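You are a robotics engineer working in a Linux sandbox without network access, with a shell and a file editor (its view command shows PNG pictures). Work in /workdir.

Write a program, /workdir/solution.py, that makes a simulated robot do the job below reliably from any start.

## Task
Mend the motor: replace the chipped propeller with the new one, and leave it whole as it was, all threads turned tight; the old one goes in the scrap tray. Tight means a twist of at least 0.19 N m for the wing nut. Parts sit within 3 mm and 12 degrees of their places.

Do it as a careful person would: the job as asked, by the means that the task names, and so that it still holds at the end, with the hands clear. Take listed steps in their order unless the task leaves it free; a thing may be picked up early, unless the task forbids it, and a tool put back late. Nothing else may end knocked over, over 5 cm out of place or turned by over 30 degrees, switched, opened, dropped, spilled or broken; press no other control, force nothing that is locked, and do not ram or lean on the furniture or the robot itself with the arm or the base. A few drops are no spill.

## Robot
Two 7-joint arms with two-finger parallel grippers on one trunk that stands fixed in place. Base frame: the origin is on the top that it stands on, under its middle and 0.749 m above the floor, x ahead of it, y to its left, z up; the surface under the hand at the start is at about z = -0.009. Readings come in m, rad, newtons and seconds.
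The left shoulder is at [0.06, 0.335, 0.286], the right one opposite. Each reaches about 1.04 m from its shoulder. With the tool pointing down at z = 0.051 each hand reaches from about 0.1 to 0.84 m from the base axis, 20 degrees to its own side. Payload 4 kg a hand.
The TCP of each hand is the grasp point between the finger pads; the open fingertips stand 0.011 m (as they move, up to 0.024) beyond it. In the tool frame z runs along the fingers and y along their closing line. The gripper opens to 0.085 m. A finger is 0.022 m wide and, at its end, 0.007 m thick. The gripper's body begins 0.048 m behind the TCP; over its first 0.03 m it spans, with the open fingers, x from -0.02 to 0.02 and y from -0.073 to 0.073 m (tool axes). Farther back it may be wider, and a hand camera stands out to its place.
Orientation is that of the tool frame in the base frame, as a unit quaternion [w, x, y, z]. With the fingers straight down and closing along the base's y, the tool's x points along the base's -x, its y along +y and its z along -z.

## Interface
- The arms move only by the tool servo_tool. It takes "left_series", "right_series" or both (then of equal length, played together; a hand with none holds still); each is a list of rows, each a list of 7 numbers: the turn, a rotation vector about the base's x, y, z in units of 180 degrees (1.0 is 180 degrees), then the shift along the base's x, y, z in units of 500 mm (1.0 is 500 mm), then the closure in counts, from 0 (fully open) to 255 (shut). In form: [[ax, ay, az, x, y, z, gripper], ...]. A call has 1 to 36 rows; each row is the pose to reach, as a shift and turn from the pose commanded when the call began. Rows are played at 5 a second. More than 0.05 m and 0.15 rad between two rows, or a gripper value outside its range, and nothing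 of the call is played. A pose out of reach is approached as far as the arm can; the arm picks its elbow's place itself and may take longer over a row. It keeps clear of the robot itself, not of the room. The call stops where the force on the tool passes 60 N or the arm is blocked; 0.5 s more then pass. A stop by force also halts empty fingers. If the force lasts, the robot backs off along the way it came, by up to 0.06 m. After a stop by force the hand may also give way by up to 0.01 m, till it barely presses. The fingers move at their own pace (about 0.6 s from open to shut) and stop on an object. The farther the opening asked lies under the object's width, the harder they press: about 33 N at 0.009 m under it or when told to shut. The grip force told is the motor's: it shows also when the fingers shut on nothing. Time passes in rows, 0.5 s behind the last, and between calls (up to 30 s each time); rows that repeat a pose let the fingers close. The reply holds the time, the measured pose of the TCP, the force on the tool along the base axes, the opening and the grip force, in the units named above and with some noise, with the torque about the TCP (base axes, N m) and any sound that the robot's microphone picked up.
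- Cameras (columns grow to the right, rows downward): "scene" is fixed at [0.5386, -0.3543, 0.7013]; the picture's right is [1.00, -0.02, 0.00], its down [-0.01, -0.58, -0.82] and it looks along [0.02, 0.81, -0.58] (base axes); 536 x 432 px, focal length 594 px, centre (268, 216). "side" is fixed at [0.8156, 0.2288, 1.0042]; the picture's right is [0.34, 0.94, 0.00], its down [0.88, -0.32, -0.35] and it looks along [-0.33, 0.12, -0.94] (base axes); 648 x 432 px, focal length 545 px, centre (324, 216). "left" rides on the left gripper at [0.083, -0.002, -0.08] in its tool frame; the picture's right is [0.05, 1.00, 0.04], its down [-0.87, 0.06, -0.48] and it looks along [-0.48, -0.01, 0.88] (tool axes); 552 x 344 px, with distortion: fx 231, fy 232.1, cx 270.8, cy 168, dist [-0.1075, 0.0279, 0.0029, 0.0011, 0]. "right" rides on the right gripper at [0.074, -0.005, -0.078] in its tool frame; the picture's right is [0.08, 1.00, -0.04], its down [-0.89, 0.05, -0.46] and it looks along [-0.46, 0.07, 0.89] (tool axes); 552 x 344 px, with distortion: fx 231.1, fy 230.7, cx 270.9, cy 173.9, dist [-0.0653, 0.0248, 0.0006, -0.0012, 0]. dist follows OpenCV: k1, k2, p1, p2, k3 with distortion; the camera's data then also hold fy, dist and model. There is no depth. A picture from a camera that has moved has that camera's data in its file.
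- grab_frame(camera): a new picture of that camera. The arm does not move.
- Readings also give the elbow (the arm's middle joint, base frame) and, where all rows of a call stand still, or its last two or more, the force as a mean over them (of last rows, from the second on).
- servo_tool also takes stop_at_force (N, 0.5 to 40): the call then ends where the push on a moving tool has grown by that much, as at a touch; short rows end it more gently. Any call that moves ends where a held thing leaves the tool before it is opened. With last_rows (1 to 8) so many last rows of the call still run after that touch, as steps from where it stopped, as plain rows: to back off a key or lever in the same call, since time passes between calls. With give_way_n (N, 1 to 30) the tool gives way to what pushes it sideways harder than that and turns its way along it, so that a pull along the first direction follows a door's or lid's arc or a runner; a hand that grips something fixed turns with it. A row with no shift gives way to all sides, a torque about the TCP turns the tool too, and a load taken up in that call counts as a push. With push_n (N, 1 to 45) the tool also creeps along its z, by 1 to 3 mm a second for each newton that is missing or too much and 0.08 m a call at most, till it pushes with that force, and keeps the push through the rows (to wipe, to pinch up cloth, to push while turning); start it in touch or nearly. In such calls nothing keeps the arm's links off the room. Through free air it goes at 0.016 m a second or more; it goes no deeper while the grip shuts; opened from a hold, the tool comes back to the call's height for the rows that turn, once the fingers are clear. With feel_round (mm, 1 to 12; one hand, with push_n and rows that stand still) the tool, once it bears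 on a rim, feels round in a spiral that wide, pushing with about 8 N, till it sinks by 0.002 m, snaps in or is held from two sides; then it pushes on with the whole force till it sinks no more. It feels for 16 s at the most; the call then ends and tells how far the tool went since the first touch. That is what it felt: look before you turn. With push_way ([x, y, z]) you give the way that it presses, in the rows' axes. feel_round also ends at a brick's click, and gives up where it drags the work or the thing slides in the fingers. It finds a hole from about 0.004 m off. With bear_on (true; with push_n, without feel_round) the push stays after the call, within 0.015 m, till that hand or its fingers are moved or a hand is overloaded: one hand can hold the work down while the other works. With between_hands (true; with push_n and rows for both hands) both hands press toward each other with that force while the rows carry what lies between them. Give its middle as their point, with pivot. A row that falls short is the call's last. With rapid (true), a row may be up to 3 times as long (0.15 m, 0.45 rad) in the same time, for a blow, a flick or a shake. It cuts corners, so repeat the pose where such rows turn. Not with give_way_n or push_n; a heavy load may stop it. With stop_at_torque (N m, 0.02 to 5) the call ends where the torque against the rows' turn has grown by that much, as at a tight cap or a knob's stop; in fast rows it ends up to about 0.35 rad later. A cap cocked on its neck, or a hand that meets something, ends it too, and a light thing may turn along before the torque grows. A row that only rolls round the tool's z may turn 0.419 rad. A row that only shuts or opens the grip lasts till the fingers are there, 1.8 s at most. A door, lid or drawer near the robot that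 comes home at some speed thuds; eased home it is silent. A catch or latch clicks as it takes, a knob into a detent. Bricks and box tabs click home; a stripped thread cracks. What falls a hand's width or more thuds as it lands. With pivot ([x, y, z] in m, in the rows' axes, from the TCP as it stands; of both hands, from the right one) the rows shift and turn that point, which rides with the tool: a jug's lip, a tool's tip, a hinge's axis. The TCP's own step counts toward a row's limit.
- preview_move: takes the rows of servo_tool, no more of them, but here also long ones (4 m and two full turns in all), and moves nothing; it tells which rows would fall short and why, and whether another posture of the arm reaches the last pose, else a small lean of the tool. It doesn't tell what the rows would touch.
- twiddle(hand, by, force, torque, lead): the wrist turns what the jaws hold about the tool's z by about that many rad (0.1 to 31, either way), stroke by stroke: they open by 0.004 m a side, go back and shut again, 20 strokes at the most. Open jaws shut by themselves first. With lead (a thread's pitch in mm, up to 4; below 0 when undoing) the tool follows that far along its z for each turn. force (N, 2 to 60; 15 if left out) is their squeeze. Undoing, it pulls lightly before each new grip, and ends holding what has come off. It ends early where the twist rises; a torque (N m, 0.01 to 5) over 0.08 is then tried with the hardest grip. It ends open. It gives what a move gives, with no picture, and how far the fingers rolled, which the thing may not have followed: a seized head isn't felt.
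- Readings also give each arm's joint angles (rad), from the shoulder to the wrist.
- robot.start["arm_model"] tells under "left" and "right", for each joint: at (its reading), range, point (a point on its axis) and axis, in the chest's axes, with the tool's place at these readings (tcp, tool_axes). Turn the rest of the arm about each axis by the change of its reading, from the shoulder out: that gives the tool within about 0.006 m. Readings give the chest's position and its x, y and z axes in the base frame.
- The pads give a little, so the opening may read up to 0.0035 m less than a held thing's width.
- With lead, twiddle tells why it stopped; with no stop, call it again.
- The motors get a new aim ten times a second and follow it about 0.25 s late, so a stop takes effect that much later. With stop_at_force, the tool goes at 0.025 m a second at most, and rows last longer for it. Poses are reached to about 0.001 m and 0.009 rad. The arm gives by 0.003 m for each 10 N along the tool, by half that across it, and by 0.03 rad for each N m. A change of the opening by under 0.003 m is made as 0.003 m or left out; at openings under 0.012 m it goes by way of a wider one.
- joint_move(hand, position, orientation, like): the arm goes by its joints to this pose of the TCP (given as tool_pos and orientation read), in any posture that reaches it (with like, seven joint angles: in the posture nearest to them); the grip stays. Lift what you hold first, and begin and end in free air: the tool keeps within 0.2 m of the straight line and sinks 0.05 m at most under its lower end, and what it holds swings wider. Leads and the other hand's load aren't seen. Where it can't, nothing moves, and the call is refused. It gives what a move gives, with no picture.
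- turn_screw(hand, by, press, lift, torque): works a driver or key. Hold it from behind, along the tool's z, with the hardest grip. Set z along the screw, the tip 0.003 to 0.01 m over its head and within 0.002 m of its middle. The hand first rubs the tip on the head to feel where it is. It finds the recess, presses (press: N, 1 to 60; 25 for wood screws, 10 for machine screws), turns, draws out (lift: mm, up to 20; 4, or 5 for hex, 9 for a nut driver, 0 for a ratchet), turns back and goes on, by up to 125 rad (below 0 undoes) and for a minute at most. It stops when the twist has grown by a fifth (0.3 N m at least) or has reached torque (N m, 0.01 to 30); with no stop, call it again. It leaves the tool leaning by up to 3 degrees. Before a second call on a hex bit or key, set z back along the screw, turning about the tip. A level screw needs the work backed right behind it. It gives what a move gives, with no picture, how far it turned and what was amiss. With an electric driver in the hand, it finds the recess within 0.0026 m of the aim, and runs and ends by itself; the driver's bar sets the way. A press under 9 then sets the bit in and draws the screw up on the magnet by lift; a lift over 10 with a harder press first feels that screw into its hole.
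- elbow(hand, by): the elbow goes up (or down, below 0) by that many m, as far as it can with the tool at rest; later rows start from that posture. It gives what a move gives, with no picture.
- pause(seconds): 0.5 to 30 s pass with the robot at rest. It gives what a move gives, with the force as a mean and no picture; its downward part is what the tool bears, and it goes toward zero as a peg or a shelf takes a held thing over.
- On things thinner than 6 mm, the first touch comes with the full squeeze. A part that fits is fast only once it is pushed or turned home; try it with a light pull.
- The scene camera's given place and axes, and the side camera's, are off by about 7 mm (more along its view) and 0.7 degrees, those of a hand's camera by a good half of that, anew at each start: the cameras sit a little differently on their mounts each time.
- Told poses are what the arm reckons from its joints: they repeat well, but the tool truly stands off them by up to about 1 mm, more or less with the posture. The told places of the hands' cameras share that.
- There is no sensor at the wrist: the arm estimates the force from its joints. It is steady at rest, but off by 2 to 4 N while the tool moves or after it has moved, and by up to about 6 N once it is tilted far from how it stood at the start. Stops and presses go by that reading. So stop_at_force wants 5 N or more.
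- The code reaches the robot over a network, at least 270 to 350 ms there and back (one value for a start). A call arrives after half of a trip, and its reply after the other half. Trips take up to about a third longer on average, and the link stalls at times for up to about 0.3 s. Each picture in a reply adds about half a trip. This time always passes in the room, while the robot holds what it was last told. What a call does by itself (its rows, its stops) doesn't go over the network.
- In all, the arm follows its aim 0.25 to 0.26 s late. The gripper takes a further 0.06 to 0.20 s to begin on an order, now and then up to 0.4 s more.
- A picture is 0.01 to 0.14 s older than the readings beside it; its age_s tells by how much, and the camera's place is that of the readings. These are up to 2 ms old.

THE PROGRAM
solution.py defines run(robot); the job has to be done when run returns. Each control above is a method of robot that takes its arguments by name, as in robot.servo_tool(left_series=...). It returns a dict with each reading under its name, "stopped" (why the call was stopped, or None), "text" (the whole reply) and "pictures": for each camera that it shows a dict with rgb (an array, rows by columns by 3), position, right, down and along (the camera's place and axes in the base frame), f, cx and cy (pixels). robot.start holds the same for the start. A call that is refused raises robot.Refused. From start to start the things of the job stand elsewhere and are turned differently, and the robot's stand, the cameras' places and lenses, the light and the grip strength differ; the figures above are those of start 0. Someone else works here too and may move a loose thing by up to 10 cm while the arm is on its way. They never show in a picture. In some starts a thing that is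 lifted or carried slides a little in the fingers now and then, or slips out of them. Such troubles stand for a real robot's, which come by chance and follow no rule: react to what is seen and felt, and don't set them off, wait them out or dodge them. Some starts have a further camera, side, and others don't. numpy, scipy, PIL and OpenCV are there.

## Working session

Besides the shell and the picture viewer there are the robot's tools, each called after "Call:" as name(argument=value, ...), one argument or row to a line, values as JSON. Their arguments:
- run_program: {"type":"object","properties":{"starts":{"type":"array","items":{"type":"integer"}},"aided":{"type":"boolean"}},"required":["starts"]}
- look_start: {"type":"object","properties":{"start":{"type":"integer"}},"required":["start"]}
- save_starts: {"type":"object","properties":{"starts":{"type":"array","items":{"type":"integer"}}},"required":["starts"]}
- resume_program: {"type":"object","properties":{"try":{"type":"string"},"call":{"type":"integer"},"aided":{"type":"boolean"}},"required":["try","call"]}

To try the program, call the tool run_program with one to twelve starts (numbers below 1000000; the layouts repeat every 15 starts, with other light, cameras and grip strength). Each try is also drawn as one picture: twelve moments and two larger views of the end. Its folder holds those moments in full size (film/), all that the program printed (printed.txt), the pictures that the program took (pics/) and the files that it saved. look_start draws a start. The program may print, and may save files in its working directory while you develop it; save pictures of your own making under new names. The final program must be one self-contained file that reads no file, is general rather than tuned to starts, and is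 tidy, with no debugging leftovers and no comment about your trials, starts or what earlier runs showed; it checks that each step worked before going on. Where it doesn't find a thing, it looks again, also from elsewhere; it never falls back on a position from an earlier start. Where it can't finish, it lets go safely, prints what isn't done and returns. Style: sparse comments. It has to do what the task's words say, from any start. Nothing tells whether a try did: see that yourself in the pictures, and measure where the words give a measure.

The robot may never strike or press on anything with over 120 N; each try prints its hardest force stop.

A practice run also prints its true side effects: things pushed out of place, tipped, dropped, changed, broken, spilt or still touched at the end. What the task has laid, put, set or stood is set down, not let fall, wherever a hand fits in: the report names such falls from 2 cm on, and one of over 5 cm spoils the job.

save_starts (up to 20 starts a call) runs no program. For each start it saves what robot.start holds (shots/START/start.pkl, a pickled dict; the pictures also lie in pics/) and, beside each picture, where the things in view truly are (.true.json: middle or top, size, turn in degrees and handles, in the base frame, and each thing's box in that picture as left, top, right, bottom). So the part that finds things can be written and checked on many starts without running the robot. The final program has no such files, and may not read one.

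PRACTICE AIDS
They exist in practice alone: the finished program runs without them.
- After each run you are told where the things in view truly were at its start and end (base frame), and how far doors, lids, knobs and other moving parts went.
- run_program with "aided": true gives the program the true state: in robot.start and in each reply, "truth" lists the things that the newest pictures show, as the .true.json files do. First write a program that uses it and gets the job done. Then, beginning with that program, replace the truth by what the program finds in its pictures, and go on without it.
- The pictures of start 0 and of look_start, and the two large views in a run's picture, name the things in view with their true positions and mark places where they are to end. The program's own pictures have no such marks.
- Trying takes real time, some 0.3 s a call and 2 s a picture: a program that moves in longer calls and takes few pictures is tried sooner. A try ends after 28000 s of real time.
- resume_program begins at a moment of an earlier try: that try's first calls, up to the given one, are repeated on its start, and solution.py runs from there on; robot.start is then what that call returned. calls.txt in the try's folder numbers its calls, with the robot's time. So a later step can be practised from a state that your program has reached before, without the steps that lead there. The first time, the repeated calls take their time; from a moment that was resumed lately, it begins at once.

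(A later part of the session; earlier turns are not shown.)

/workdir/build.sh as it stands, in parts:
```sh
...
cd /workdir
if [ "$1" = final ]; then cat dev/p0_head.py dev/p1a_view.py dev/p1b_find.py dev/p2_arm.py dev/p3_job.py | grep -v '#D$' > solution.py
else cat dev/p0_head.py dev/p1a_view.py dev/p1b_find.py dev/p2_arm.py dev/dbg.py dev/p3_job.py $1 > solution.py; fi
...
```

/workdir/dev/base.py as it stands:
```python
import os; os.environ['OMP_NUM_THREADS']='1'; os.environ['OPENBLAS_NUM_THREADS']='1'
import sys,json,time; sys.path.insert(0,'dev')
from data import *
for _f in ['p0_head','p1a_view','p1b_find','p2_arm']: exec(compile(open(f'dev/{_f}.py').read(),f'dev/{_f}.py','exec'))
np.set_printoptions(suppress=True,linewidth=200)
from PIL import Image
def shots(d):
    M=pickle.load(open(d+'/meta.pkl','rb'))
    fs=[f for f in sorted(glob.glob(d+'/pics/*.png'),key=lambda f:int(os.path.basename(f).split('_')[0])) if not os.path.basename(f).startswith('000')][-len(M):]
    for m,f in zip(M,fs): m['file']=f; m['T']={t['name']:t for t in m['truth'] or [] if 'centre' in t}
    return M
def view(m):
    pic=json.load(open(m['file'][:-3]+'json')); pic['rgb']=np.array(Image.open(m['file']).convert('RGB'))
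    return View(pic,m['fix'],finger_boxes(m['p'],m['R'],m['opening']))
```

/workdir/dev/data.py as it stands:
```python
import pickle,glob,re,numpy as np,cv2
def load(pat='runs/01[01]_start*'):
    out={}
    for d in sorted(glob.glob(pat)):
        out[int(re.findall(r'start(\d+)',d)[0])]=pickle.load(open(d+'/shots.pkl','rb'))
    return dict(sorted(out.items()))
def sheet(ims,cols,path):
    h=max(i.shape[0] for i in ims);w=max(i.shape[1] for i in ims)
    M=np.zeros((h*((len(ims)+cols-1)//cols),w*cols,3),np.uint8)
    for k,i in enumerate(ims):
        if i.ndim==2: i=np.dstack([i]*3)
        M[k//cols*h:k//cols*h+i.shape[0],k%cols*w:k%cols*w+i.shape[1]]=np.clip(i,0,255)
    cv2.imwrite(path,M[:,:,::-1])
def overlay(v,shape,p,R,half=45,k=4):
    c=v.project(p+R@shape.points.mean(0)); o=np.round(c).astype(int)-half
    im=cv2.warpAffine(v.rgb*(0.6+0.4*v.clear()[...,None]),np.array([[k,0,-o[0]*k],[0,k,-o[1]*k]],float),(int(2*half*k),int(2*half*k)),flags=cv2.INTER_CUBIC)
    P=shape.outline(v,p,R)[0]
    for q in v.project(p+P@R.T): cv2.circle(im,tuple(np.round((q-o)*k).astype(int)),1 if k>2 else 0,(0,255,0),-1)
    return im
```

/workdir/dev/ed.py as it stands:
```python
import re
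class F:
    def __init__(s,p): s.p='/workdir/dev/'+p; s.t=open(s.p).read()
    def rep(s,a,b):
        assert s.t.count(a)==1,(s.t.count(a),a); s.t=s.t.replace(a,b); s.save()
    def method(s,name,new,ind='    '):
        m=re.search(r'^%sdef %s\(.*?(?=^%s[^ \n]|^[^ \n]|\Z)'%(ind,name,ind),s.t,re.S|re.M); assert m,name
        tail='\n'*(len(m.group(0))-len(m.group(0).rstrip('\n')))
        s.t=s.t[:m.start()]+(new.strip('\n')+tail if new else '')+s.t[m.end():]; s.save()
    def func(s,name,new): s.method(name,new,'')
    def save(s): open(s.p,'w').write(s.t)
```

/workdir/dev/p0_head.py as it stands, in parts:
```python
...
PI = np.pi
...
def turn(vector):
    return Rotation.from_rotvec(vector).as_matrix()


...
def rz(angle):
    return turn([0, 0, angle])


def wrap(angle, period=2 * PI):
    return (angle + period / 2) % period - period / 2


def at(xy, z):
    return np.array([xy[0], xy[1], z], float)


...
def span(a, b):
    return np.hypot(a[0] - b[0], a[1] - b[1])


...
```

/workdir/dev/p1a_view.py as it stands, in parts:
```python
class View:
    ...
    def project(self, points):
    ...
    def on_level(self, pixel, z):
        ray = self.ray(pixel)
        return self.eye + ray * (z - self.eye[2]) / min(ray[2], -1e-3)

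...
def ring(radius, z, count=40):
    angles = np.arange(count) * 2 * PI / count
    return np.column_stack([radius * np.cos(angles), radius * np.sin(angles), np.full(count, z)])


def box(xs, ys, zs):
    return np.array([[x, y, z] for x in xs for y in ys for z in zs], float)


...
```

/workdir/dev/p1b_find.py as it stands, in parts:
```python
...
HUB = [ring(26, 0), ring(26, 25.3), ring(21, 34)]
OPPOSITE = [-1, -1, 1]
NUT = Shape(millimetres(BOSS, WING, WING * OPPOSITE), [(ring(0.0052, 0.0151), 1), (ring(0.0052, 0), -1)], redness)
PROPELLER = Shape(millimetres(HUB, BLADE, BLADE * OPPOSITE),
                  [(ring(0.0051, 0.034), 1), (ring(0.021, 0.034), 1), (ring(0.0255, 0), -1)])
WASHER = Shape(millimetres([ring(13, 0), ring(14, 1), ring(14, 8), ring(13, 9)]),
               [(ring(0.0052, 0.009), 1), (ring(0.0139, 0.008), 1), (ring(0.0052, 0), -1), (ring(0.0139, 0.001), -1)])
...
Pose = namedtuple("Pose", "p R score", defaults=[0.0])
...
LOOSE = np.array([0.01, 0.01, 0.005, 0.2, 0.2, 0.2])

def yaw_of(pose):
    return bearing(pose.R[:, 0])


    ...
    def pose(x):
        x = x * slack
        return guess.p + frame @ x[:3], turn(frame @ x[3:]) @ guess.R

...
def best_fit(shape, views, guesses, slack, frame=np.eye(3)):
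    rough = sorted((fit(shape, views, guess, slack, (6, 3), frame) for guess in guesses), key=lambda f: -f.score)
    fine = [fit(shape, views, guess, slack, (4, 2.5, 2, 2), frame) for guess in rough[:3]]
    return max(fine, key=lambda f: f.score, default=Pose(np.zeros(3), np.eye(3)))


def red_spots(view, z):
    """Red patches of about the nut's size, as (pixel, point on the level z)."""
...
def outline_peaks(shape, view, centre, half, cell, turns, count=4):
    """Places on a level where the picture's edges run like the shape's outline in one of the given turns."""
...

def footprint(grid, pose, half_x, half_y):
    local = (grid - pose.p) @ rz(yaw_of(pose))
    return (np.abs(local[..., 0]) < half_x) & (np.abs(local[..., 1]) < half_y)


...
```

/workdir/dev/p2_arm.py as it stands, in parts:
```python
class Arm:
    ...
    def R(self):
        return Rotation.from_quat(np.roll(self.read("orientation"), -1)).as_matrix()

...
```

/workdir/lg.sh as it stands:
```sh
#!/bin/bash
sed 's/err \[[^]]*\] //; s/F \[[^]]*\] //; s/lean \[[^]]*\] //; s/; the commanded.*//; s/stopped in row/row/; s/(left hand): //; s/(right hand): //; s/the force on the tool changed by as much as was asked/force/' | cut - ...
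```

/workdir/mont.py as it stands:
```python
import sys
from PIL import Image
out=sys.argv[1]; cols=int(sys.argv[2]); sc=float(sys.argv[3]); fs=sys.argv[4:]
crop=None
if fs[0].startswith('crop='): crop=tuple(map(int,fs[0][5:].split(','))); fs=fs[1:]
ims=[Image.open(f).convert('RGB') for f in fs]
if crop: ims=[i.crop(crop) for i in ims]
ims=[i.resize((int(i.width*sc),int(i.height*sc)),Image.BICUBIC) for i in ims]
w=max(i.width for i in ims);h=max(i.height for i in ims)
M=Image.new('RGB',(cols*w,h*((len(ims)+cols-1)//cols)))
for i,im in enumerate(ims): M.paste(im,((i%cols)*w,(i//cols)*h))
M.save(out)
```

```bash
cd /workdir; for n in "wing nut" "zinc" "chipped" "new"; do grep "^FELL $n" runs/017_*/log.txt | sed 's/runs.017_start//; s/.log.txt:FELL//; s/array//; s/np.float64//'; done; grep "^END\|DROPPED" runs/017_*/log.txt | ./lg.sh
```

```text
13 wing nut u 0.80 (([ 0.006, -0.141,  0.01 ]), (0.141), -171.0, 0)
14 wing nut u 0.52 (([ 0.049, -0.095,  0.009]), (0.107), -55.0, 0)
15 wing nut u 0.30 (([-0.079, -0.098,  0.01 ]), (0.126), -120.0, 90)
16 wing nut u 0.48 (([ 0.301, -0.198, -0.73 ]), (0.36), -74.0, 0)
17 wing nut u 0.99 (([ 0.008, -0.156,  0.01 ]), (0.156), -162.0, 0)
18 wing nut u 0.80 (([-0.   , -0.128,  0.011]), (0.128), -174.0, 0)
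19 wing nut u 0.40 (([ 0.065, -0.125,  0.01 ]), (0.141), -131.0, 90)
20 wing nut u 0.64 (([ 0.098, -0.025,  0.01 ]), (0.102), -164.0, 0)
21 wing nut u 0.13 (([-0.124, -0.034,  0.009]), (0.129), 123.0, 143)
22 wing nut u 0.77 (([ 0.122, -0.008,  0.01 ]), (0.122), -176.0, 0)
23 wing nut u 0.12 (([-0.067, -0.236,  0.01 ]), (0.246), 107.0, 0)
26 wing nut u 0.97 (([-0.006,  0.148,  0.01 ]), (0.148), -159.0, 90)
13 zinc anode washer u 0.62 (([ 0.084, -0.056,  0.004]), (0.101), 44.0, 0)
14 zinc anode washer u 0.91 (([ 0.141, -0.037,  0.003]), (0.146), 20.0, 0)
15 zinc anode washer u 0.60 (([ 0.031, -0.081,  0.004]), (0.087), 35.0, 0)
16 zinc anode washer u 0.37 (([ 0.015, -0.059,  0.016]), (0.061), 69.0, 0)
17 zinc anode washer u 0.40 (([0.282, 0.033, 0.012]), (0.284), 29.0, 90)
18 zinc anode washer u 0.72 (([ 0.113, -0.065,  0.005]), (0.13), 33.0, 0)
19 zinc anode washer u 0.14 (([0.068, 0.009, 0.016]), (0.068), 122.0, 180)
20 zinc anode washer u 0.76 (([ 0.071, -0.1  ,  0.004]), (0.123), 53.0, 0)
21 zinc anode washer u 0.86 (([0.104, 0.112, 0.004]), (0.153), -96.0, 0)
22 zinc anode washer u 0.99 (([ 0.162, -0.095,  0.004]), (0.188), 56.0, 0)
23 zinc anode washer u 0.71 (([-0.009, -0.108,  0.004]), (0.109), 55.0, 0)
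26 zinc anode washer u 0.12 None
13 chipped propeller u 0.69 (([0.103, 0.179, 0.022]), (0.206), 19.0, 4)
14 chipped propeller u 0.05 (([-0.003,  0.078,  0.04 ]), (0.078), 37.0, 169)
15 chipped propeller u 0.25 (([0.007, 0.071, 0.041]), (0.071), 24.0, 169)
16 chipped propeller u 0.70 (([0.136, 0.093, 0.032]), (0.165), 40.0, 16)
17 chipped propeller u 0.75 (([0.091, 0.108, 0.024]), (0.141), 61.0, 8)
18 chipped propeller u 0.55 (([0.024, 0.142, 0.04 ]), (0.144), 29.0, 165)
19 chipped propeller u 0.52 (([0.058, 0.071, 0.019]), (0.091), -19.0, 4)
20 chipped propeller u 0.15 (([ 0.109, -0.002,  0.025]), (0.109), 103.0, 23)
21 chipped propeller u 0.47 (([ 0.011, -0.115,  0.023]), (0.115), -110.0, 12)
22 chipped propeller u 0.58 (([0.046, 0.115, 0.023]), (0.124), 35.0, 172)
23 chipped propeller u 0.50 (([0.052, 0.079, 0.024]), (0.094), 5.0, 10)
26 chipped propeller u 0.09 None
13 new propeller u -1.00 (([-0.216, -0.162,  0.016]), (0.27), -20.0, 0)
13 new propeller u 0.10 None
14 new propeller u 0.35 (([-0.082, -0.093,  0.016]), (0.124), 165.0, 0)
14 new propeller u 0.38 (([-0.108, -0.151,  0.016]), (0.186), 108.0, 0)
14 new propeller u 0.39 (([-0.064, -0.066,  0.022]), (0.092), 111.0, 14)
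15 new propeller u 0.06 None
16 new propeller u 0.07 (([-0.009, -0.28 ,  0.017]), (0.28), -111.0, 180)
17 new propeller u 0.08 (([-0.174, -0.091,  0.016]), (0.196), 92.0, 0)
17 new propeller u 0.29 None
18 new propeller u 0.50 (([-0.119, -0.049,  0.017]), (0.129), -24.0, 0)
18 new propeller u 0.31 None
19 new propeller u 0.50 (([-0.041, -0.125,  0.017]), (0.132), -25.0, 0)
19 new propeller u 0.15 (([ 0.043, -0.965, -0.723]), (0.966), 15.0, 0)
20 new propeller u 0.06 None
21 new propeller u 0.26 (([0.052, 0.13 , 0.016]), (0.14), 136.0, 0)
21 new propeller u 0.13 (([0.112, 0.389, 0.016]), (0.405), -131.0, 0)
21 new propeller u 0.33 (([-0.058,  0.152,  0.016]), (0.163), -82.0, 0)
22 new propeller u 0.34 None
23 new propeller u 0.36 (([-0.061, -0.085,  0.017]), (0.105), -24.0, 0)
23 new propeller u 0.09 None
26 new propeller u -1.00 None
runs/017_start13/log.txt:   DROPPED t=370.6 p [0.2873 0.2217 0.1125] yaw 147.6 roll -0.12 Mz -0.14 open 0.0412 row 6 the held thing left the tool
runs/017_start26/log.txt:   DROPPED t=419.2 p [ 0.159  -0.1222  0.1092] yaw -153.7 roll -0.67 Mz 0.04 open 0.0 row 5 the held thing left the tool
```

```bash
cd /workdir; python3 - <<'E'
import sys; sys.path.insert(0,'dev')
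from base import *
fs=[]
for s in (15,26,17,22):
    M=shots(f'runs/017_start{s}')
    print(s,[len(m['truth'] or []) for m in M]); fs+=[m['file'] for m in M[-3:]]
os.system('python3 mont.py v/a.png 3 0.8 '+' '.join(fs))
E
```

```text
15 [7, 7, 7, 7, 7, 7, 7, 7, 7, 7, 7, 7, 7, 7, 7, 7, 7, 7, 7, 7, 7, 7, 7, 8, 8, 8, 7, 7, 7, 7, 7, 7, 7, 7, 7, 7, 7, 7, 8, 8, 8, 0, 0, 0]
26 [7, 7, 7, 7, 7, 7, 7, 7, 7, 7, 7, 7, 7, 7, 7, 7, 7, 7, 7, 7, 7, 7, 7, 7, 7, 7, 7, 7, 7, 7, 7, 7, 8, 8, 8, 8, 8, 8, 0, 0, 0, 0, 0, 0, 0, 0, 0, 0, 0, 0]
17 [7, 7, 7, 7, 7, 7, 7, 7, 7, 7, 7, 7, 7, 7, 7, 7, 6, 6, 6, 6, 6, 6, 6, 6, 6, 7, 7, 7, 7, 7, 7, 8, 8, 7, 7, 7, 7, 8, 8, 7, 8, 7, 7, 0, 0, 0]
22 [7, 7, 7, 7, 7, 7, 7, 7, 7, 7, 7, 7, 7, 7, 7, 7, 7, 7, 7, 7, 7, 7, 7, 7, 7, 7, 6, 6, 6, 6, 6, 6, 7, 7, 7, 7, 7, 7, 6, 7, 7, 0, 0, 0]
```

View /workdir/v/a.png

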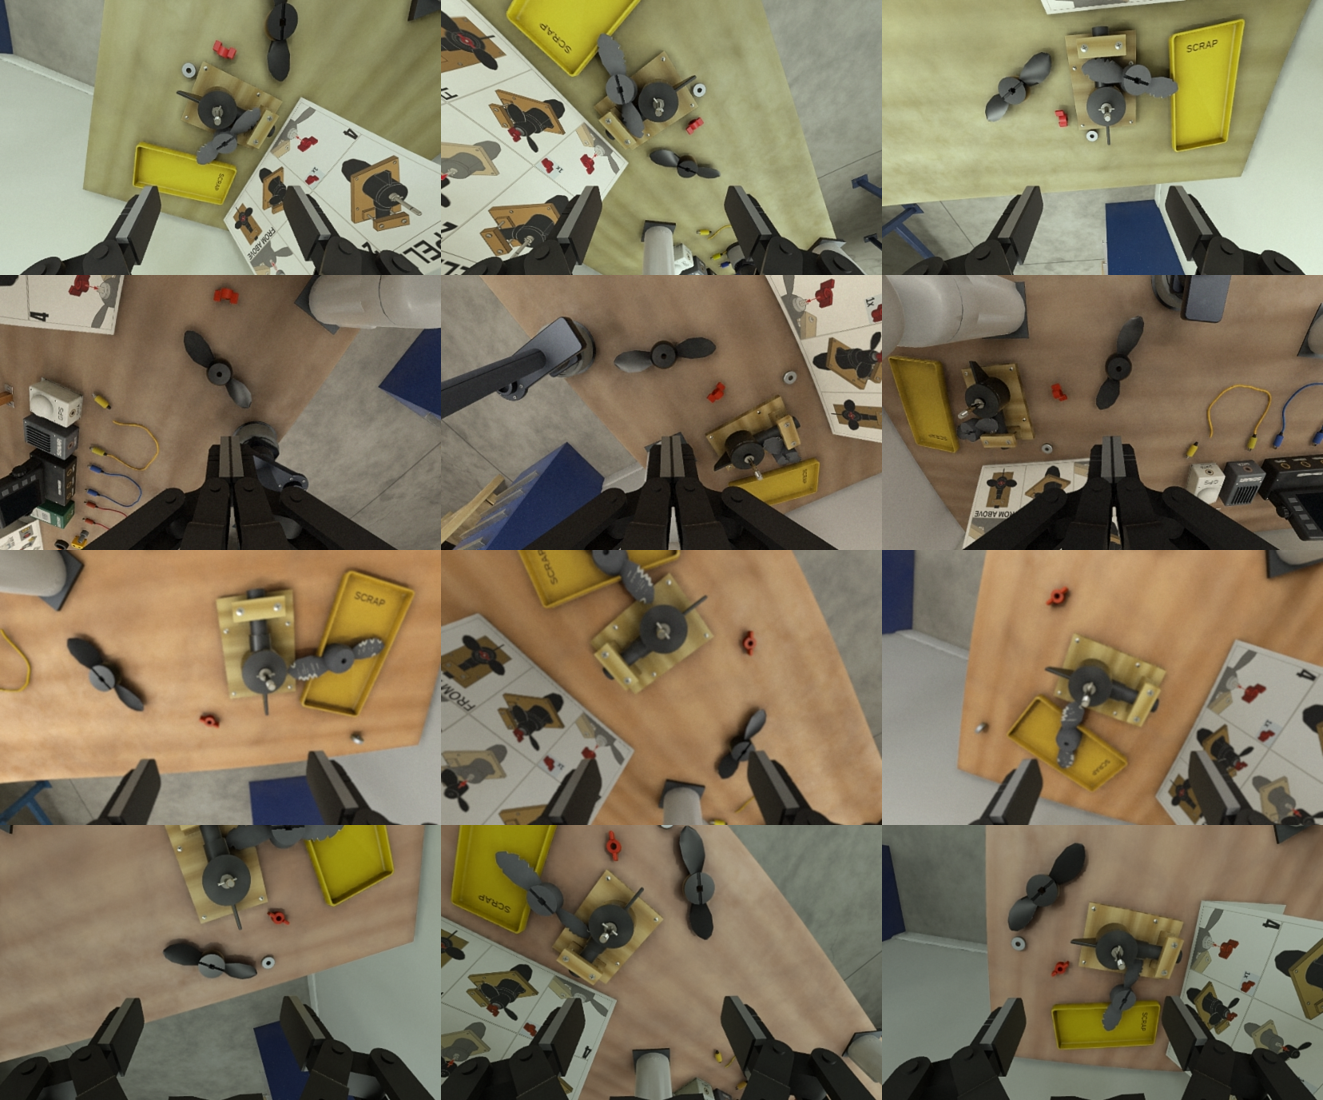

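```bash
cd /workdir/dev; python3 - <<'E'
from ed import F
f=F('p1b_find.py')
f.rep('''                  [(ring(0.0051, 0.034), 1), (ring(0.021, 0.034), 1), (ring(0.0255, 0), -1)])''',
'''                  [(ring(0.0051, 0.034), 1), (ring(0.021, 0.034), 1), (ring(0.0255, 0), -1), (SLOT, -1)])''')
f.rep('''OPPOSITE = ''','''SLOT = box((-0.025, 0.025), (-0.0025, 0.0025), (0,))[[0, 1, 3, 2]]
OPPOSITE = ''')
f.rep('''def footprint(''','''def sightings(shape, view, z):
    """Rough poses in which a picture may show a part whose middle is at about the height z."""
    centre, half = at(view.eye, z), 1.15 * (view.eye[2] - z)
    if shape is NUT:
        turns = turns_of(6, [0, PI / 2, -PI / 2, 2.5, -2.5])
        return [Pose(p, R) for _, p in red_spots(view, z) for R in turns]
    if shape is WASHER:
        return (outline_peaks(shape, view, centre, half, 0.0015, [np.eye(3)], 6)
                + outline_peaks(shape, view, centre, half, 0.0015, turns_of(8, [PI / 2]), 3))
    return [Pose(peak.p, peak.R @ over) for over in turns_of(1, [0, PI])
            for peak in outline_peaks(shape, view, centre, half, 0.003, turns_of(24, [0, PI]), 3)]


def footprint(''')
f.rep('''def yaw_of(''','''def turns_of(count, tips=(0,)):
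    """Turns spread over half a circle, each after each tipping about x."""
    return [rz(k * PI / count) @ turn([tip, 0, 0]) for tip in tips for k in range(count)]


def tilt_of(pose):
    return np.arccos(np.clip(pose.R[2, 2], -1, 1))


def yaw_of(''')
E
cat > t_lie.py <<'E'
from base import *
S={'wing nut':NUT,'zinc anode washer':WASHER,'new propeller':PROPELLER,'chipped propeller':PROPELLER}
def lying(shape,views,bench,avoid):
    guesses=[]
    for view in views:
        z=bench+shape.height/2+0.003
        for g in sightings(shape,view,z):
            if avoid is None or span(g.p,avoid)>0.04:
                guesses+=[Pose(view.on_level(view.project(g.p),z+up),g.R) for up in ((0,0.018) if shape is PROPELLER else (0,0.01) if shape is WASHER else (0,))]
    return best_fit(shape,views,guesses,LOOSE),len(guesses)
ims=[]
for d in sorted(glob.glob('runs/017_*')):
    M=shots(d); k=0; last={}
    while k<len(M):
        m=M[k]; last.update(m['T'])
        if 'tag' not in m: k+=1; continue
        name,h=m['tag']; ms=M[k:k+3]; k+=3
        if sys.argv[1] not in name or str(h) not in sys.argv[2]: continue
        T={}; [T.update(x['T']) for x in ms]; t=T.get(name); vs=[view(x) for x in ms]; t0=time.time()
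        o={'new propeller':'chipped propeller','chipped propeller':'new propeller'}.get(name)
        f,n=lying(S[name],vs,m['bench'],last[o]['centre'] if o else None)
        print(d[-2:],name[:4],h,n,'score %.2f tilt %.0f'%(f.score,np.degrees(tilt_of(f))),t and '| true %d err %s yaw %.0f'%(t['tilt'],((f.p-t['centre'])*1e3).round(),np.degrees(wrap(yaw_of(f)-np.radians(t['yaw']),PI))),'%.1fs'%(time.time()-t0))
        ims.append(overlay(vs[1],S[name],f.p,f.R,*((90,1) if o else (22,4))))
sheet(ims,9,'v/a.png')
E
cd ..; (python3 dev/t_lie.py prop 0.3 > /tmp/o1 &  python3 dev/t_lie.py nut 0.3 > /tmp/o2; python3 dev/t_lie.py wash 0.3 >> /tmp/o2; wait); cat /tmp/o1 /tmp/o2
```

```text
13 chip 0.3 28 score 0.67 tilt 4 | true 4 err [-0.  0. -0.] yaw -0 2.6s
13 new  0.3 36 score 0.70 tilt 0 | true 0 err [ 0. -1.  0.] yaw 0 2.7s
13 new  0.3 24 score 0.48 tilt 179 None 2.5s
14 chip 0.3 28 score 0.71 tilt 169 | true 169 err [-0.  1.  1.] yaw 1 2.5s
14 new  0.3 24 score 0.75 tilt 0 | true 0 err [1. 2. 1.] yaw -0 2.3s
14 new  0.3 24 score 0.74 tilt 1 | true 0 err [ 1.  1. -0.] yaw -0 2.3s
14 new  0.3 20 score 0.79 tilt 14 | true 14 err [-0.  2.  0.] yaw 1 2.2s
15 chip 0.3 28 score 0.66 tilt 170 | true 169 err [ 1. -1. -0.] yaw -0 2.5s
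15 new  0.3 24 score 0.71 tilt 179 None 2.4s
16 chip 0.3 32 score 0.65 tilt 16 | true 16 err [-0.  1. -1.] yaw 0 2.5s
16 new  0.3 28 score 0.26 tilt 4 | true 180 err [-1. -4.  2.] yaw 5 2.4s
17 chip 0.3 24 score 0.60 tilt 8 | true 8 err [ 1.  1. -1.] yaw 0 2.5s
17 new  0.3 24 score 0.71 tilt 0 | true 0 err [-0.  1. -1.] yaw 1 2.4s
17 new  0.3 28 score 0.48 tilt 179 None 2.5s
18 chip 0.3 28 score 0.58 tilt 165 | true 165 err [-1.  0. -1.] yaw 1 2.7s
18 new  0.3 32 score 0.67 tilt 1 | true 0 err [-0. -0. -0.] yaw -0 2.6s
18 new  0.3 28 score 0.73 tilt 179 None 2.6s
19 chip 0.3 28 score 0.68 tilt 3 | true 4 err [ 0. -1. -0.] yaw 0 2.5s
19 new  0.3 24 score 0.70 tilt 0 | true 0 err [ 0. -0.  0.] yaw -0 2.4s
19 new  0.3 24 score 0.28 tilt 10 | true 0 err [  79. 1014.  726.] yaw -45 2.5s
20 chip 0.3 28 score 0.61 tilt 23 | true 23 err [0. 1. 1.] yaw -1 2.6s
20 new  0.3 28 score 0.71 tilt 180 None 2.6s
21 chip 0.3 32 score 0.55 tilt 12 | true 12 err [ 0.  0. -1.] yaw 0 2.7s
21 new  0.3 28 score 0.66 tilt 0 | true 0 err [ 1. -0. -1.] yaw -0 2.7s
21 new  0.3 24 score 0.20 tilt 10 | true 0 err [  78. -334.   16.] yaw 39 2.6s
21 new  0.3 28 score 0.66 tilt 1 | true 0 err [-0. -0. -2.] yaw 0 2.6s
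22 chip 0.3 24 score 0.65 tilt 172 | true 172 err [ 2. -1. -0.] yaw -0 2.5s
22 new  0.3 28 score 0.73 tilt 179 None 2.6s
23 chip 0.3 24 score 0.59 tilt 11 | true 10 err [ 0. -0. -0.] yaw 0 2.5s
23 new  0.3 24 score 0.69 tilt 1 | true 0 err [-0.  0. -1.] yaw 0 2.4s
23 new  0.3 24 score 0.53 tilt 179 None 2.5s
26 chip 0.3 28 score 0.61 tilt 163 None 2.5s
26 new  0.3 36 score 0.78 tilt 0 None 2.6s
13 wing 0.3 180 score 0.69 tilt 1 | true 0 err [-0. -1. -0.] yaw 1 3.0s
14 wing 0.3 210 score 0.74 tilt 2 | true 0 err [1. 2. 1.] yaw 1 3.5s
15 wing 0.3 270 score 0.70 tilt 91 | true 90 err [ 0. -2.  1.] yaw -1 4.4s
16 wing 0.3 90 score 0.23 tilt 141 | true 0 err [-560.  379.  750.] yaw -58 1.5s
17 wing 0.3 120 score 0.65 tilt 2 | true 0 err [ 1. -0. -1.] yaw 0 1.9s
18 wing 0.3 150 score 0.58 tilt 2 | true 0 err [-0.  0. -1.] yaw -1 2.4s
19 wing 0.3 150 score 0.74 tilt 86 | true 90 err [ 1. -1. -1.] yaw -1 2.5s
20 wing 0.3 210 score 0.76 tilt 1 | true 0 err [ 1. -0.  1.] yaw 0 3.3s
21 wing 0.3 180 score 0.69 tilt 142 | true 143 err [-1. -1. -2.] yaw 1 2.8s
22 wing 0.3 180 score 0.73 tilt 3 | true 0 err [ 2. -2.  1.] yaw 0 2.9s
23 wing 0.3 210 score 0.42 tilt 26 | true 0 err [-0.  1. -0.] yaw -3 3.3s
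26 wing 0.3 300 score 0.80 tilt 90 | true 90 err [-1.  0. -1.] yaw 1 4.7s
13 zinc 0.3 54 score 0.83 tilt 6 | true 0 err [ 1. -0.  0.] yaw -27 1.9s
14 zinc 0.3 54 score 0.87 tilt 5 | true 0 err [0. 1. 1.] yaw -13 1.9s
15 zinc 0.3 54 score 0.85 tilt 2 | true 0 err [ 1. -1.  0.] yaw -21 1.8s
16 zinc 0.3 54 score 0.84 tilt 1 | true 0 err [0. 0. 1.] yaw -78 1.8s
17 zinc 0.3 54 score 0.49 tilt 94 | true 90 err [-72.  27.  -1.] yaw -6 1.8s
18 zinc 0.3 54 score 0.73 tilt 7 | true 0 err [-1. -0. -1.] yaw -52 1.8s
19 zinc 0.3 54 score 0.79 tilt 7 | true 180 err [-0. -0.  2.] yaw 57 1.9s
20 zinc 0.3 54 score 0.82 tilt 5 | true 0 err [ 1.  0. -0.] yaw -70 1.9s
21 zinc 0.3 54 score 0.80 tilt 2 | true 0 err [-0.  0. -1.] yaw -84 1.8s
22 zinc 0.3 54 score 0.83 tilt 4 | true 0 err [ 1. -3.  1.] yaw -43 1.9s
23 zinc 0.3 54 score 0.80 tilt 2 | true 0 err [-0. -0.  1.] yaw -53 1.9s
26 zinc 0.3 54 score 0.81 tilt 5 None 1.9s
```

```bash
cd /workdir; cat build.sh; ls dev; wc -l dev/p*.py; cat dev/p0_head.py dev/p1a_view.py
```

```text
#!/bin/bash
cd /workdir
if [ "$1" = final ]; then cat dev/p0_head.py dev/p1a_view.py dev/p1b_find.py dev/p2_arm.py dev/p3_job.py | grep -v '#D$' > solution.py
else cat dev/p0_head.py dev/p1a_view.py dev/p1b_find.py dev/p2_arm.py dev/dbg.py dev/p3_job.py $1 > solution.py; fi
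python3 -m py_compile solution.py && wc -l solution.py
base.py
c1.py
cal.pkl
data.py
dbg.py
e1.py
e2.py
e3.py
e4.py
e5.py
e6.py
e7.py
ed.py
fitnut.py
fitprop.py
ik.py
lib0.py
p0_head.py
p1a_view.py
p1b_find.py
p2_arm.py
p3_job.py
prop.pkl
t_cal.py
t_free.py
t_hand.py
t_lay.py
t_lie.py
t_motor.py
t_red.py
t_wash.py
x1.py
x2.py
   72 dev/p0_head.py
  180 dev/p1a_view.py
  201 dev/p1b_find.py
  115 dev/p2_arm.py
  562 dev/p3_job.py
 1130 total
"""Replace the chipped propeller: nut and washer off, propellers changed, washer and nut back on."""
from collections import namedtuple

import cv2
import numpy as np
from scipy import ndimage
from scipy.optimize import least_squares
from scipy.spatial.transform import Rotation

PI = np.pi
UP = np.array([0.0, 0.0, 1.0])
DOWN = np.diag([-1.0, 1.0, -1.0])


class Failed(Exception):
    """A step that cannot be finished."""


class Dropped(Exception):
    """The held part has left the fingers."""


def turn(vector):
    return Rotation.from_rotvec(vector).as_matrix()


def turn_vector(matrix):
    return Rotation.from_matrix(matrix).as_rotvec()


def rz(angle):
    return turn([0, 0, angle])


def wrap(angle, period=2 * PI):
    return (angle + period / 2) % period - period / 2


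def at(xy, z):
    return np.array([xy[0], xy[1], z], float)


def heading(angle):
    return np.array([np.cos(angle), np.sin(angle), 0.0])


def bearing(vector):
    return np.arctan2(vector[1], vector[0])


def span(a, b):
    return np.hypot(a[0] - b[0], a[1] - b[1])


def swing(a, b):
    """The shortest turn that takes the unit vector a to b."""
    axis = np.cross(a, b)
    size = np.linalg.norm(axis)
    return turn(axis / max(size, 1e-12) * np.arctan2(size, np.dot(a, b)))


def split(R):
    """A tool orientation as a yaw and the lean that remains."""
    yaw = bearing((swing(R[:, 2], -UP) @ R @ DOWN)[:, 0])
    return yaw, turn_vector(rz(-yaw) @ R @ DOWN)


def tool(yaw, lean=0.0):
    """Fingers down, leaning about their closing line; the wrist moves toward heading(yaw)."""
    return rz(yaw) @ turn([0, lean, 0]) @ DOWN


class View:
    """A picture with its camera; fix is the shift and turn of the camera on its mount."""

    def __init__(self, picture, fix=np.zeros(6), fingers=()):
        self.rgb = cv2.GaussianBlur(picture["rgb"].astype(np.float32), (0, 0), 0.6)
        self.size = np.array(self.rgb.shape[1::-1])
        self.focal = np.array([picture["f"], picture.get("fy", picture["f"])])
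        self.centre = np.array([picture["cx"], picture["cy"]]) - 0.5
        self.dist = np.array(picture.get("dist", np.zeros(5)), float)
        axes = np.column_stack([picture["right"], picture["down"], picture["along"]])
        self.told = np.array(picture["position"], float), Rotation.from_matrix(axes).as_matrix()
        self.fingers = fingers
        self.correct(fix)

    def correct(self, fix):
        self.eye = self.told[0] + self.told[1] @ fix[:3]
        self.axes = self.told[1] @ turn(fix[3:])

    def project(self, points):
        local = (np.asarray(points) - self.eye) @ self.axes
        x, y = np.moveaxis(local[..., :2] / np.maximum(local[..., 2:], 1e-3), -1, 0)
        k1, k2, p1, p2, k3 = self.dist
        r2 = np.minimum(x * x + y * y, 3.5)
        radial = 1 + r2 * (k1 + r2 * (k2 + r2 * k3))
        near = r2 < 3.5
        u = x * radial + near * (2 * p1 * x * y + p2 * (r2 + 2 * x * x))
        v = y * radial + near * (2 * p2 * x * y + p1 * (r2 + 2 * y * y))
        return np.stack([u, v], -1) * self.focal + self.centre

    def ray(self, pixel):
        flat = ((np.asarray(pixel, float) - self.centre) / self.focal).reshape(1, 1, 2)
        flat = cv2.undistortPointsIter(flat, np.eye(3), self.dist, None, None, (cv2.TERM_CRITERIA_COUNT, 30, 0))
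        ray = self.axes @ np.append(flat.ravel(), 1.0)
        return ray / np.linalg.norm(ray)

    def on_level(self, pixel, z):
        ray = self.ray(pixel)
        return self.eye + ray * (z - self.eye[2]) / min(ray[2], -1e-3)

    def sample(self, pixels, image=None):
        image = self.rgb if image is None else image
        grid = np.clip(pixels, -9, 9999).astype(np.float32).reshape(len(pixels), -1, 2)
        values = cv2.remap(image, grid, None, cv2.INTER_LINEAR, borderMode=cv2.BORDER_REPLICATE)
        return values.reshape(pixels.shape[:-1] + image.shape[2:])

    def clear(self):
        """The pixels that the hand's own fingers do not cover."""
        mask = np.zeros(self.rgb.shape[:2], np.float32)
        mask[3:-3, 3:-3] = 1
        for corners in self.fingers:
            pixels = np.clip(self.project(corners), -3000, 3000)
            cv2.fillConvexPoly(mask, cv2.convexHull(np.round(pixels).astype(np.int32)), 0)
        return mask

    def sees(self, pixels):
        return self.sample(pixels, self.clear()) > 0.99

    def plan(self, centre, half, cell):
        """The picture redrawn on a level grid (rows along x), with where it is valid and the grid."""
        steps = np.arange(-round(half / cell), round(half / cell) + 1) * cell
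        grid = centre + np.stack(np.broadcast_arrays(steps[:, None], steps[None, :], 0.0), -1)
        pixels = self.project(grid)
        return self.sample(pixels), self.sees(pixels), grid


def redness(rgb):
    return np.log((rgb[..., 0] + 12) / (np.maximum(rgb[..., 1], 0.8 * rgb[..., 2]) + 12))


def ring(radius, z, count=40):
    angles = np.arange(count) * 2 * PI / count
    return np.column_stack([radius * np.cos(angles), radius * np.sin(angles), np.full(count, z)])


def box(xs, ys, zs):
    return np.array([[x, y, z] for x in xs for y in ys for z in zs], float)


def bevelled(xs, ys, zs, bevel):
    inner = [(low + bevel, high - bevel) for low, high in (xs, ys, zs)]
    return np.vstack([box(xs, inner[1], inner[2]), box(inner[0], ys, inner[2]), box(inner[0], inner[1], zs)])


class Shape:
    """A part as convex pieces and as rims (points, facing) seen from one side, about its middle."""

    def __init__(self, pieces, rims=(), tint=None):
        self.points = np.vstack([*pieces, *(points for points, _ in rims)])
        self.height = np.ptp(self.points[:, 2])
        self.points[:, 2] -= self.height / 2
        groups = np.split(np.arange(len(self.points)),
                          np.cumsum([len(p) for p in pieces] + [len(p) for p, _ in rims])[:-1])
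        self.pieces = groups[:len(pieces)]
        self.rims = list(zip(groups[len(pieces):], (facing for _, facing in rims)))
        self.tint = tint

    def hulls(self, view, p, R):
        pixels = view.project(p + self.points @ R.T)
        return pixels, [piece[cv2.convexHull(pixels[piece].astype(np.float32), returnPoints=False).ravel()]
                        for piece in self.pieces]

    def outline(self, view, p, R, spacing=1.5):
        """Points on the visible edges, their normals in the picture, and which of them bound the part."""
        pixels, hulls = self.hulls(view, p, R)
        toward = (view.eye - p) @ R[:, 2] / np.linalg.norm(view.eye - p)
        loops = hulls + [rim for rim, facing in self.rims if facing * toward > 0.3]
        sides = [pixels[np.roll(loop, -1)] - pixels[loop] for loop in loops]
        normals = [side[:, ::-1] * [1, -1] / (np.linalg.norm(side, axis=1)[:, None] + 1e-9) for side in sides]
        samples = []
        for k, loop in enumerate(loops):
            along = np.append(0, np.cumsum(np.linalg.norm(sides[k], axis=1)))
            count = int(np.clip(along[-1] / spacing, 12, 150))
            place = np.interp((np.arange(count) + 0.5) / count * along[-1], along, np.arange(len(along)))
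            edge = np.minimum(place.astype(int), len(loop) - 1)
            part = (place - edge)[:, None]
            spot = pixels[loop[edge]] + part * sides[k][edge]
            points = (1 - part) * self.points[loop[edge]] + part * self.points[np.roll(loop, -1)[edge]]
            keep = np.ones(count, bool)
            for other in range(len(hulls)) if k < len(hulls) else ():
                if other != k:
                    beyond = spot @ normals[other].T - np.sum(pixels[hulls[other]] * normals[other], 1)
                    keep &= beyond.max(1) > 1.0
            samples.append((points[keep], normals[k][edge][keep], np.full(keep.sum(), k < len(hulls))))
        return [np.concatenate(column) for column in zip(*samples)]


class Edges:
    """The picture's edges that lie within reach pixels of a shape's outline."""

    def __init__(self, view, shape, p, R, reach):
        points, normals, outer = shape.outline(view, p, R)
        pixels = view.project(p + points @ R.T)
        offsets = np.arange(-reach - 1, reach + 1.01, 0.5)
        colours = view.sample(pixels[:, None] + offsets[:, None] * normals[:, None])
        slope = np.linalg.norm(colours[:, 2:] - colours[:, :-2], axis=2)
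        if shape.tint:
            tint = shape.tint(colours)
            fall = ndimage.maximum_filter1d(tint[:, :-2] - tint[:, 2:], 5, axis=1)
            slope *= np.where(outer[:, None], np.clip(fall / 0.06, 0.02, 1), 1)
        offsets = offsets[2:-2]
        before, here, after = slope[:, :-2], slope[:, 1:-1], slope[:, 2:]
        peaks = here * ((here >= before) & (here > after))
        best = np.argmax(np.sqrt(peaks) * np.exp(-0.5 * (offsets / reach) ** 2), axis=1)
        pick = np.arange(len(best)), best
        shift = 0.25 * (after - before)[pick] / np.maximum((2 * here - before - after)[pick], 1e-6)
        contrast = peaks[pick] / (0.08 * colours.mean((1, 2)) + 3)
        self.view, self.points, self.normals, self.outer = view, points, normals, outer
        self.seen = view.sees(pixels)
        self.pixels = pixels + (offsets[best] + np.clip(shift, -0.3, 0.3))[:, None] * normals
        self.weight = self.seen * contrast ** 2 / (1 + contrast ** 2)

    def gaps(self, p, R):
        return np.sum((self.view.project(p + self.points @ R.T) - self.pixels) * self.normals, 1)

    def errors(self, p, R, scale):
        gaps = self.gaps(p, R)
        return gaps * np.sqrt(self.weight / (1 + (gaps / scale) ** 2))

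    def score(self, p, R):
        """The share of the outline in view that lies on a clear edge."""
        return np.sum(self.weight * np.exp(-0.5 * (self.gaps(p, R) / 0.7) ** 2)) / max(
            self.seen.sum(), 0.5 * len(self.seen))


def tip_length(width):
    """How far the fingertips stand beyond the TCP at an opening."""
    return np.sqrt(0.0571 ** 2 - (width / 2 - 0.0058) ** 2) - 0.0332


def finger_boxes(p, R, width):
    half, tip = width / 2, tip_length(width)
    boxes = [box((-0.022, 0.022), (-0.08, 0.08), (-0.075, -0.045))]
    for side in (-1, 1):
        boxes.append(box((-0.0125, 0.0125), (side * (half - 0.001), side * (half + 0.009)), (-0.03, tip + 0.0015)))
        boxes.append(np.vstack([box((-0.015, 0.015), (side * (half + 0.004), side * (half + 0.018)), (tip - 0.015,)),
                                box((-0.022, 0.022), (side * (half - 0.002), side * (half + 0.035)), (tip - 0.04,)),
                                box((-0.022, 0.022), (0, side * 0.08), (-0.06,))]))
    return [p + corners @ R.T for corners in boxes]
```

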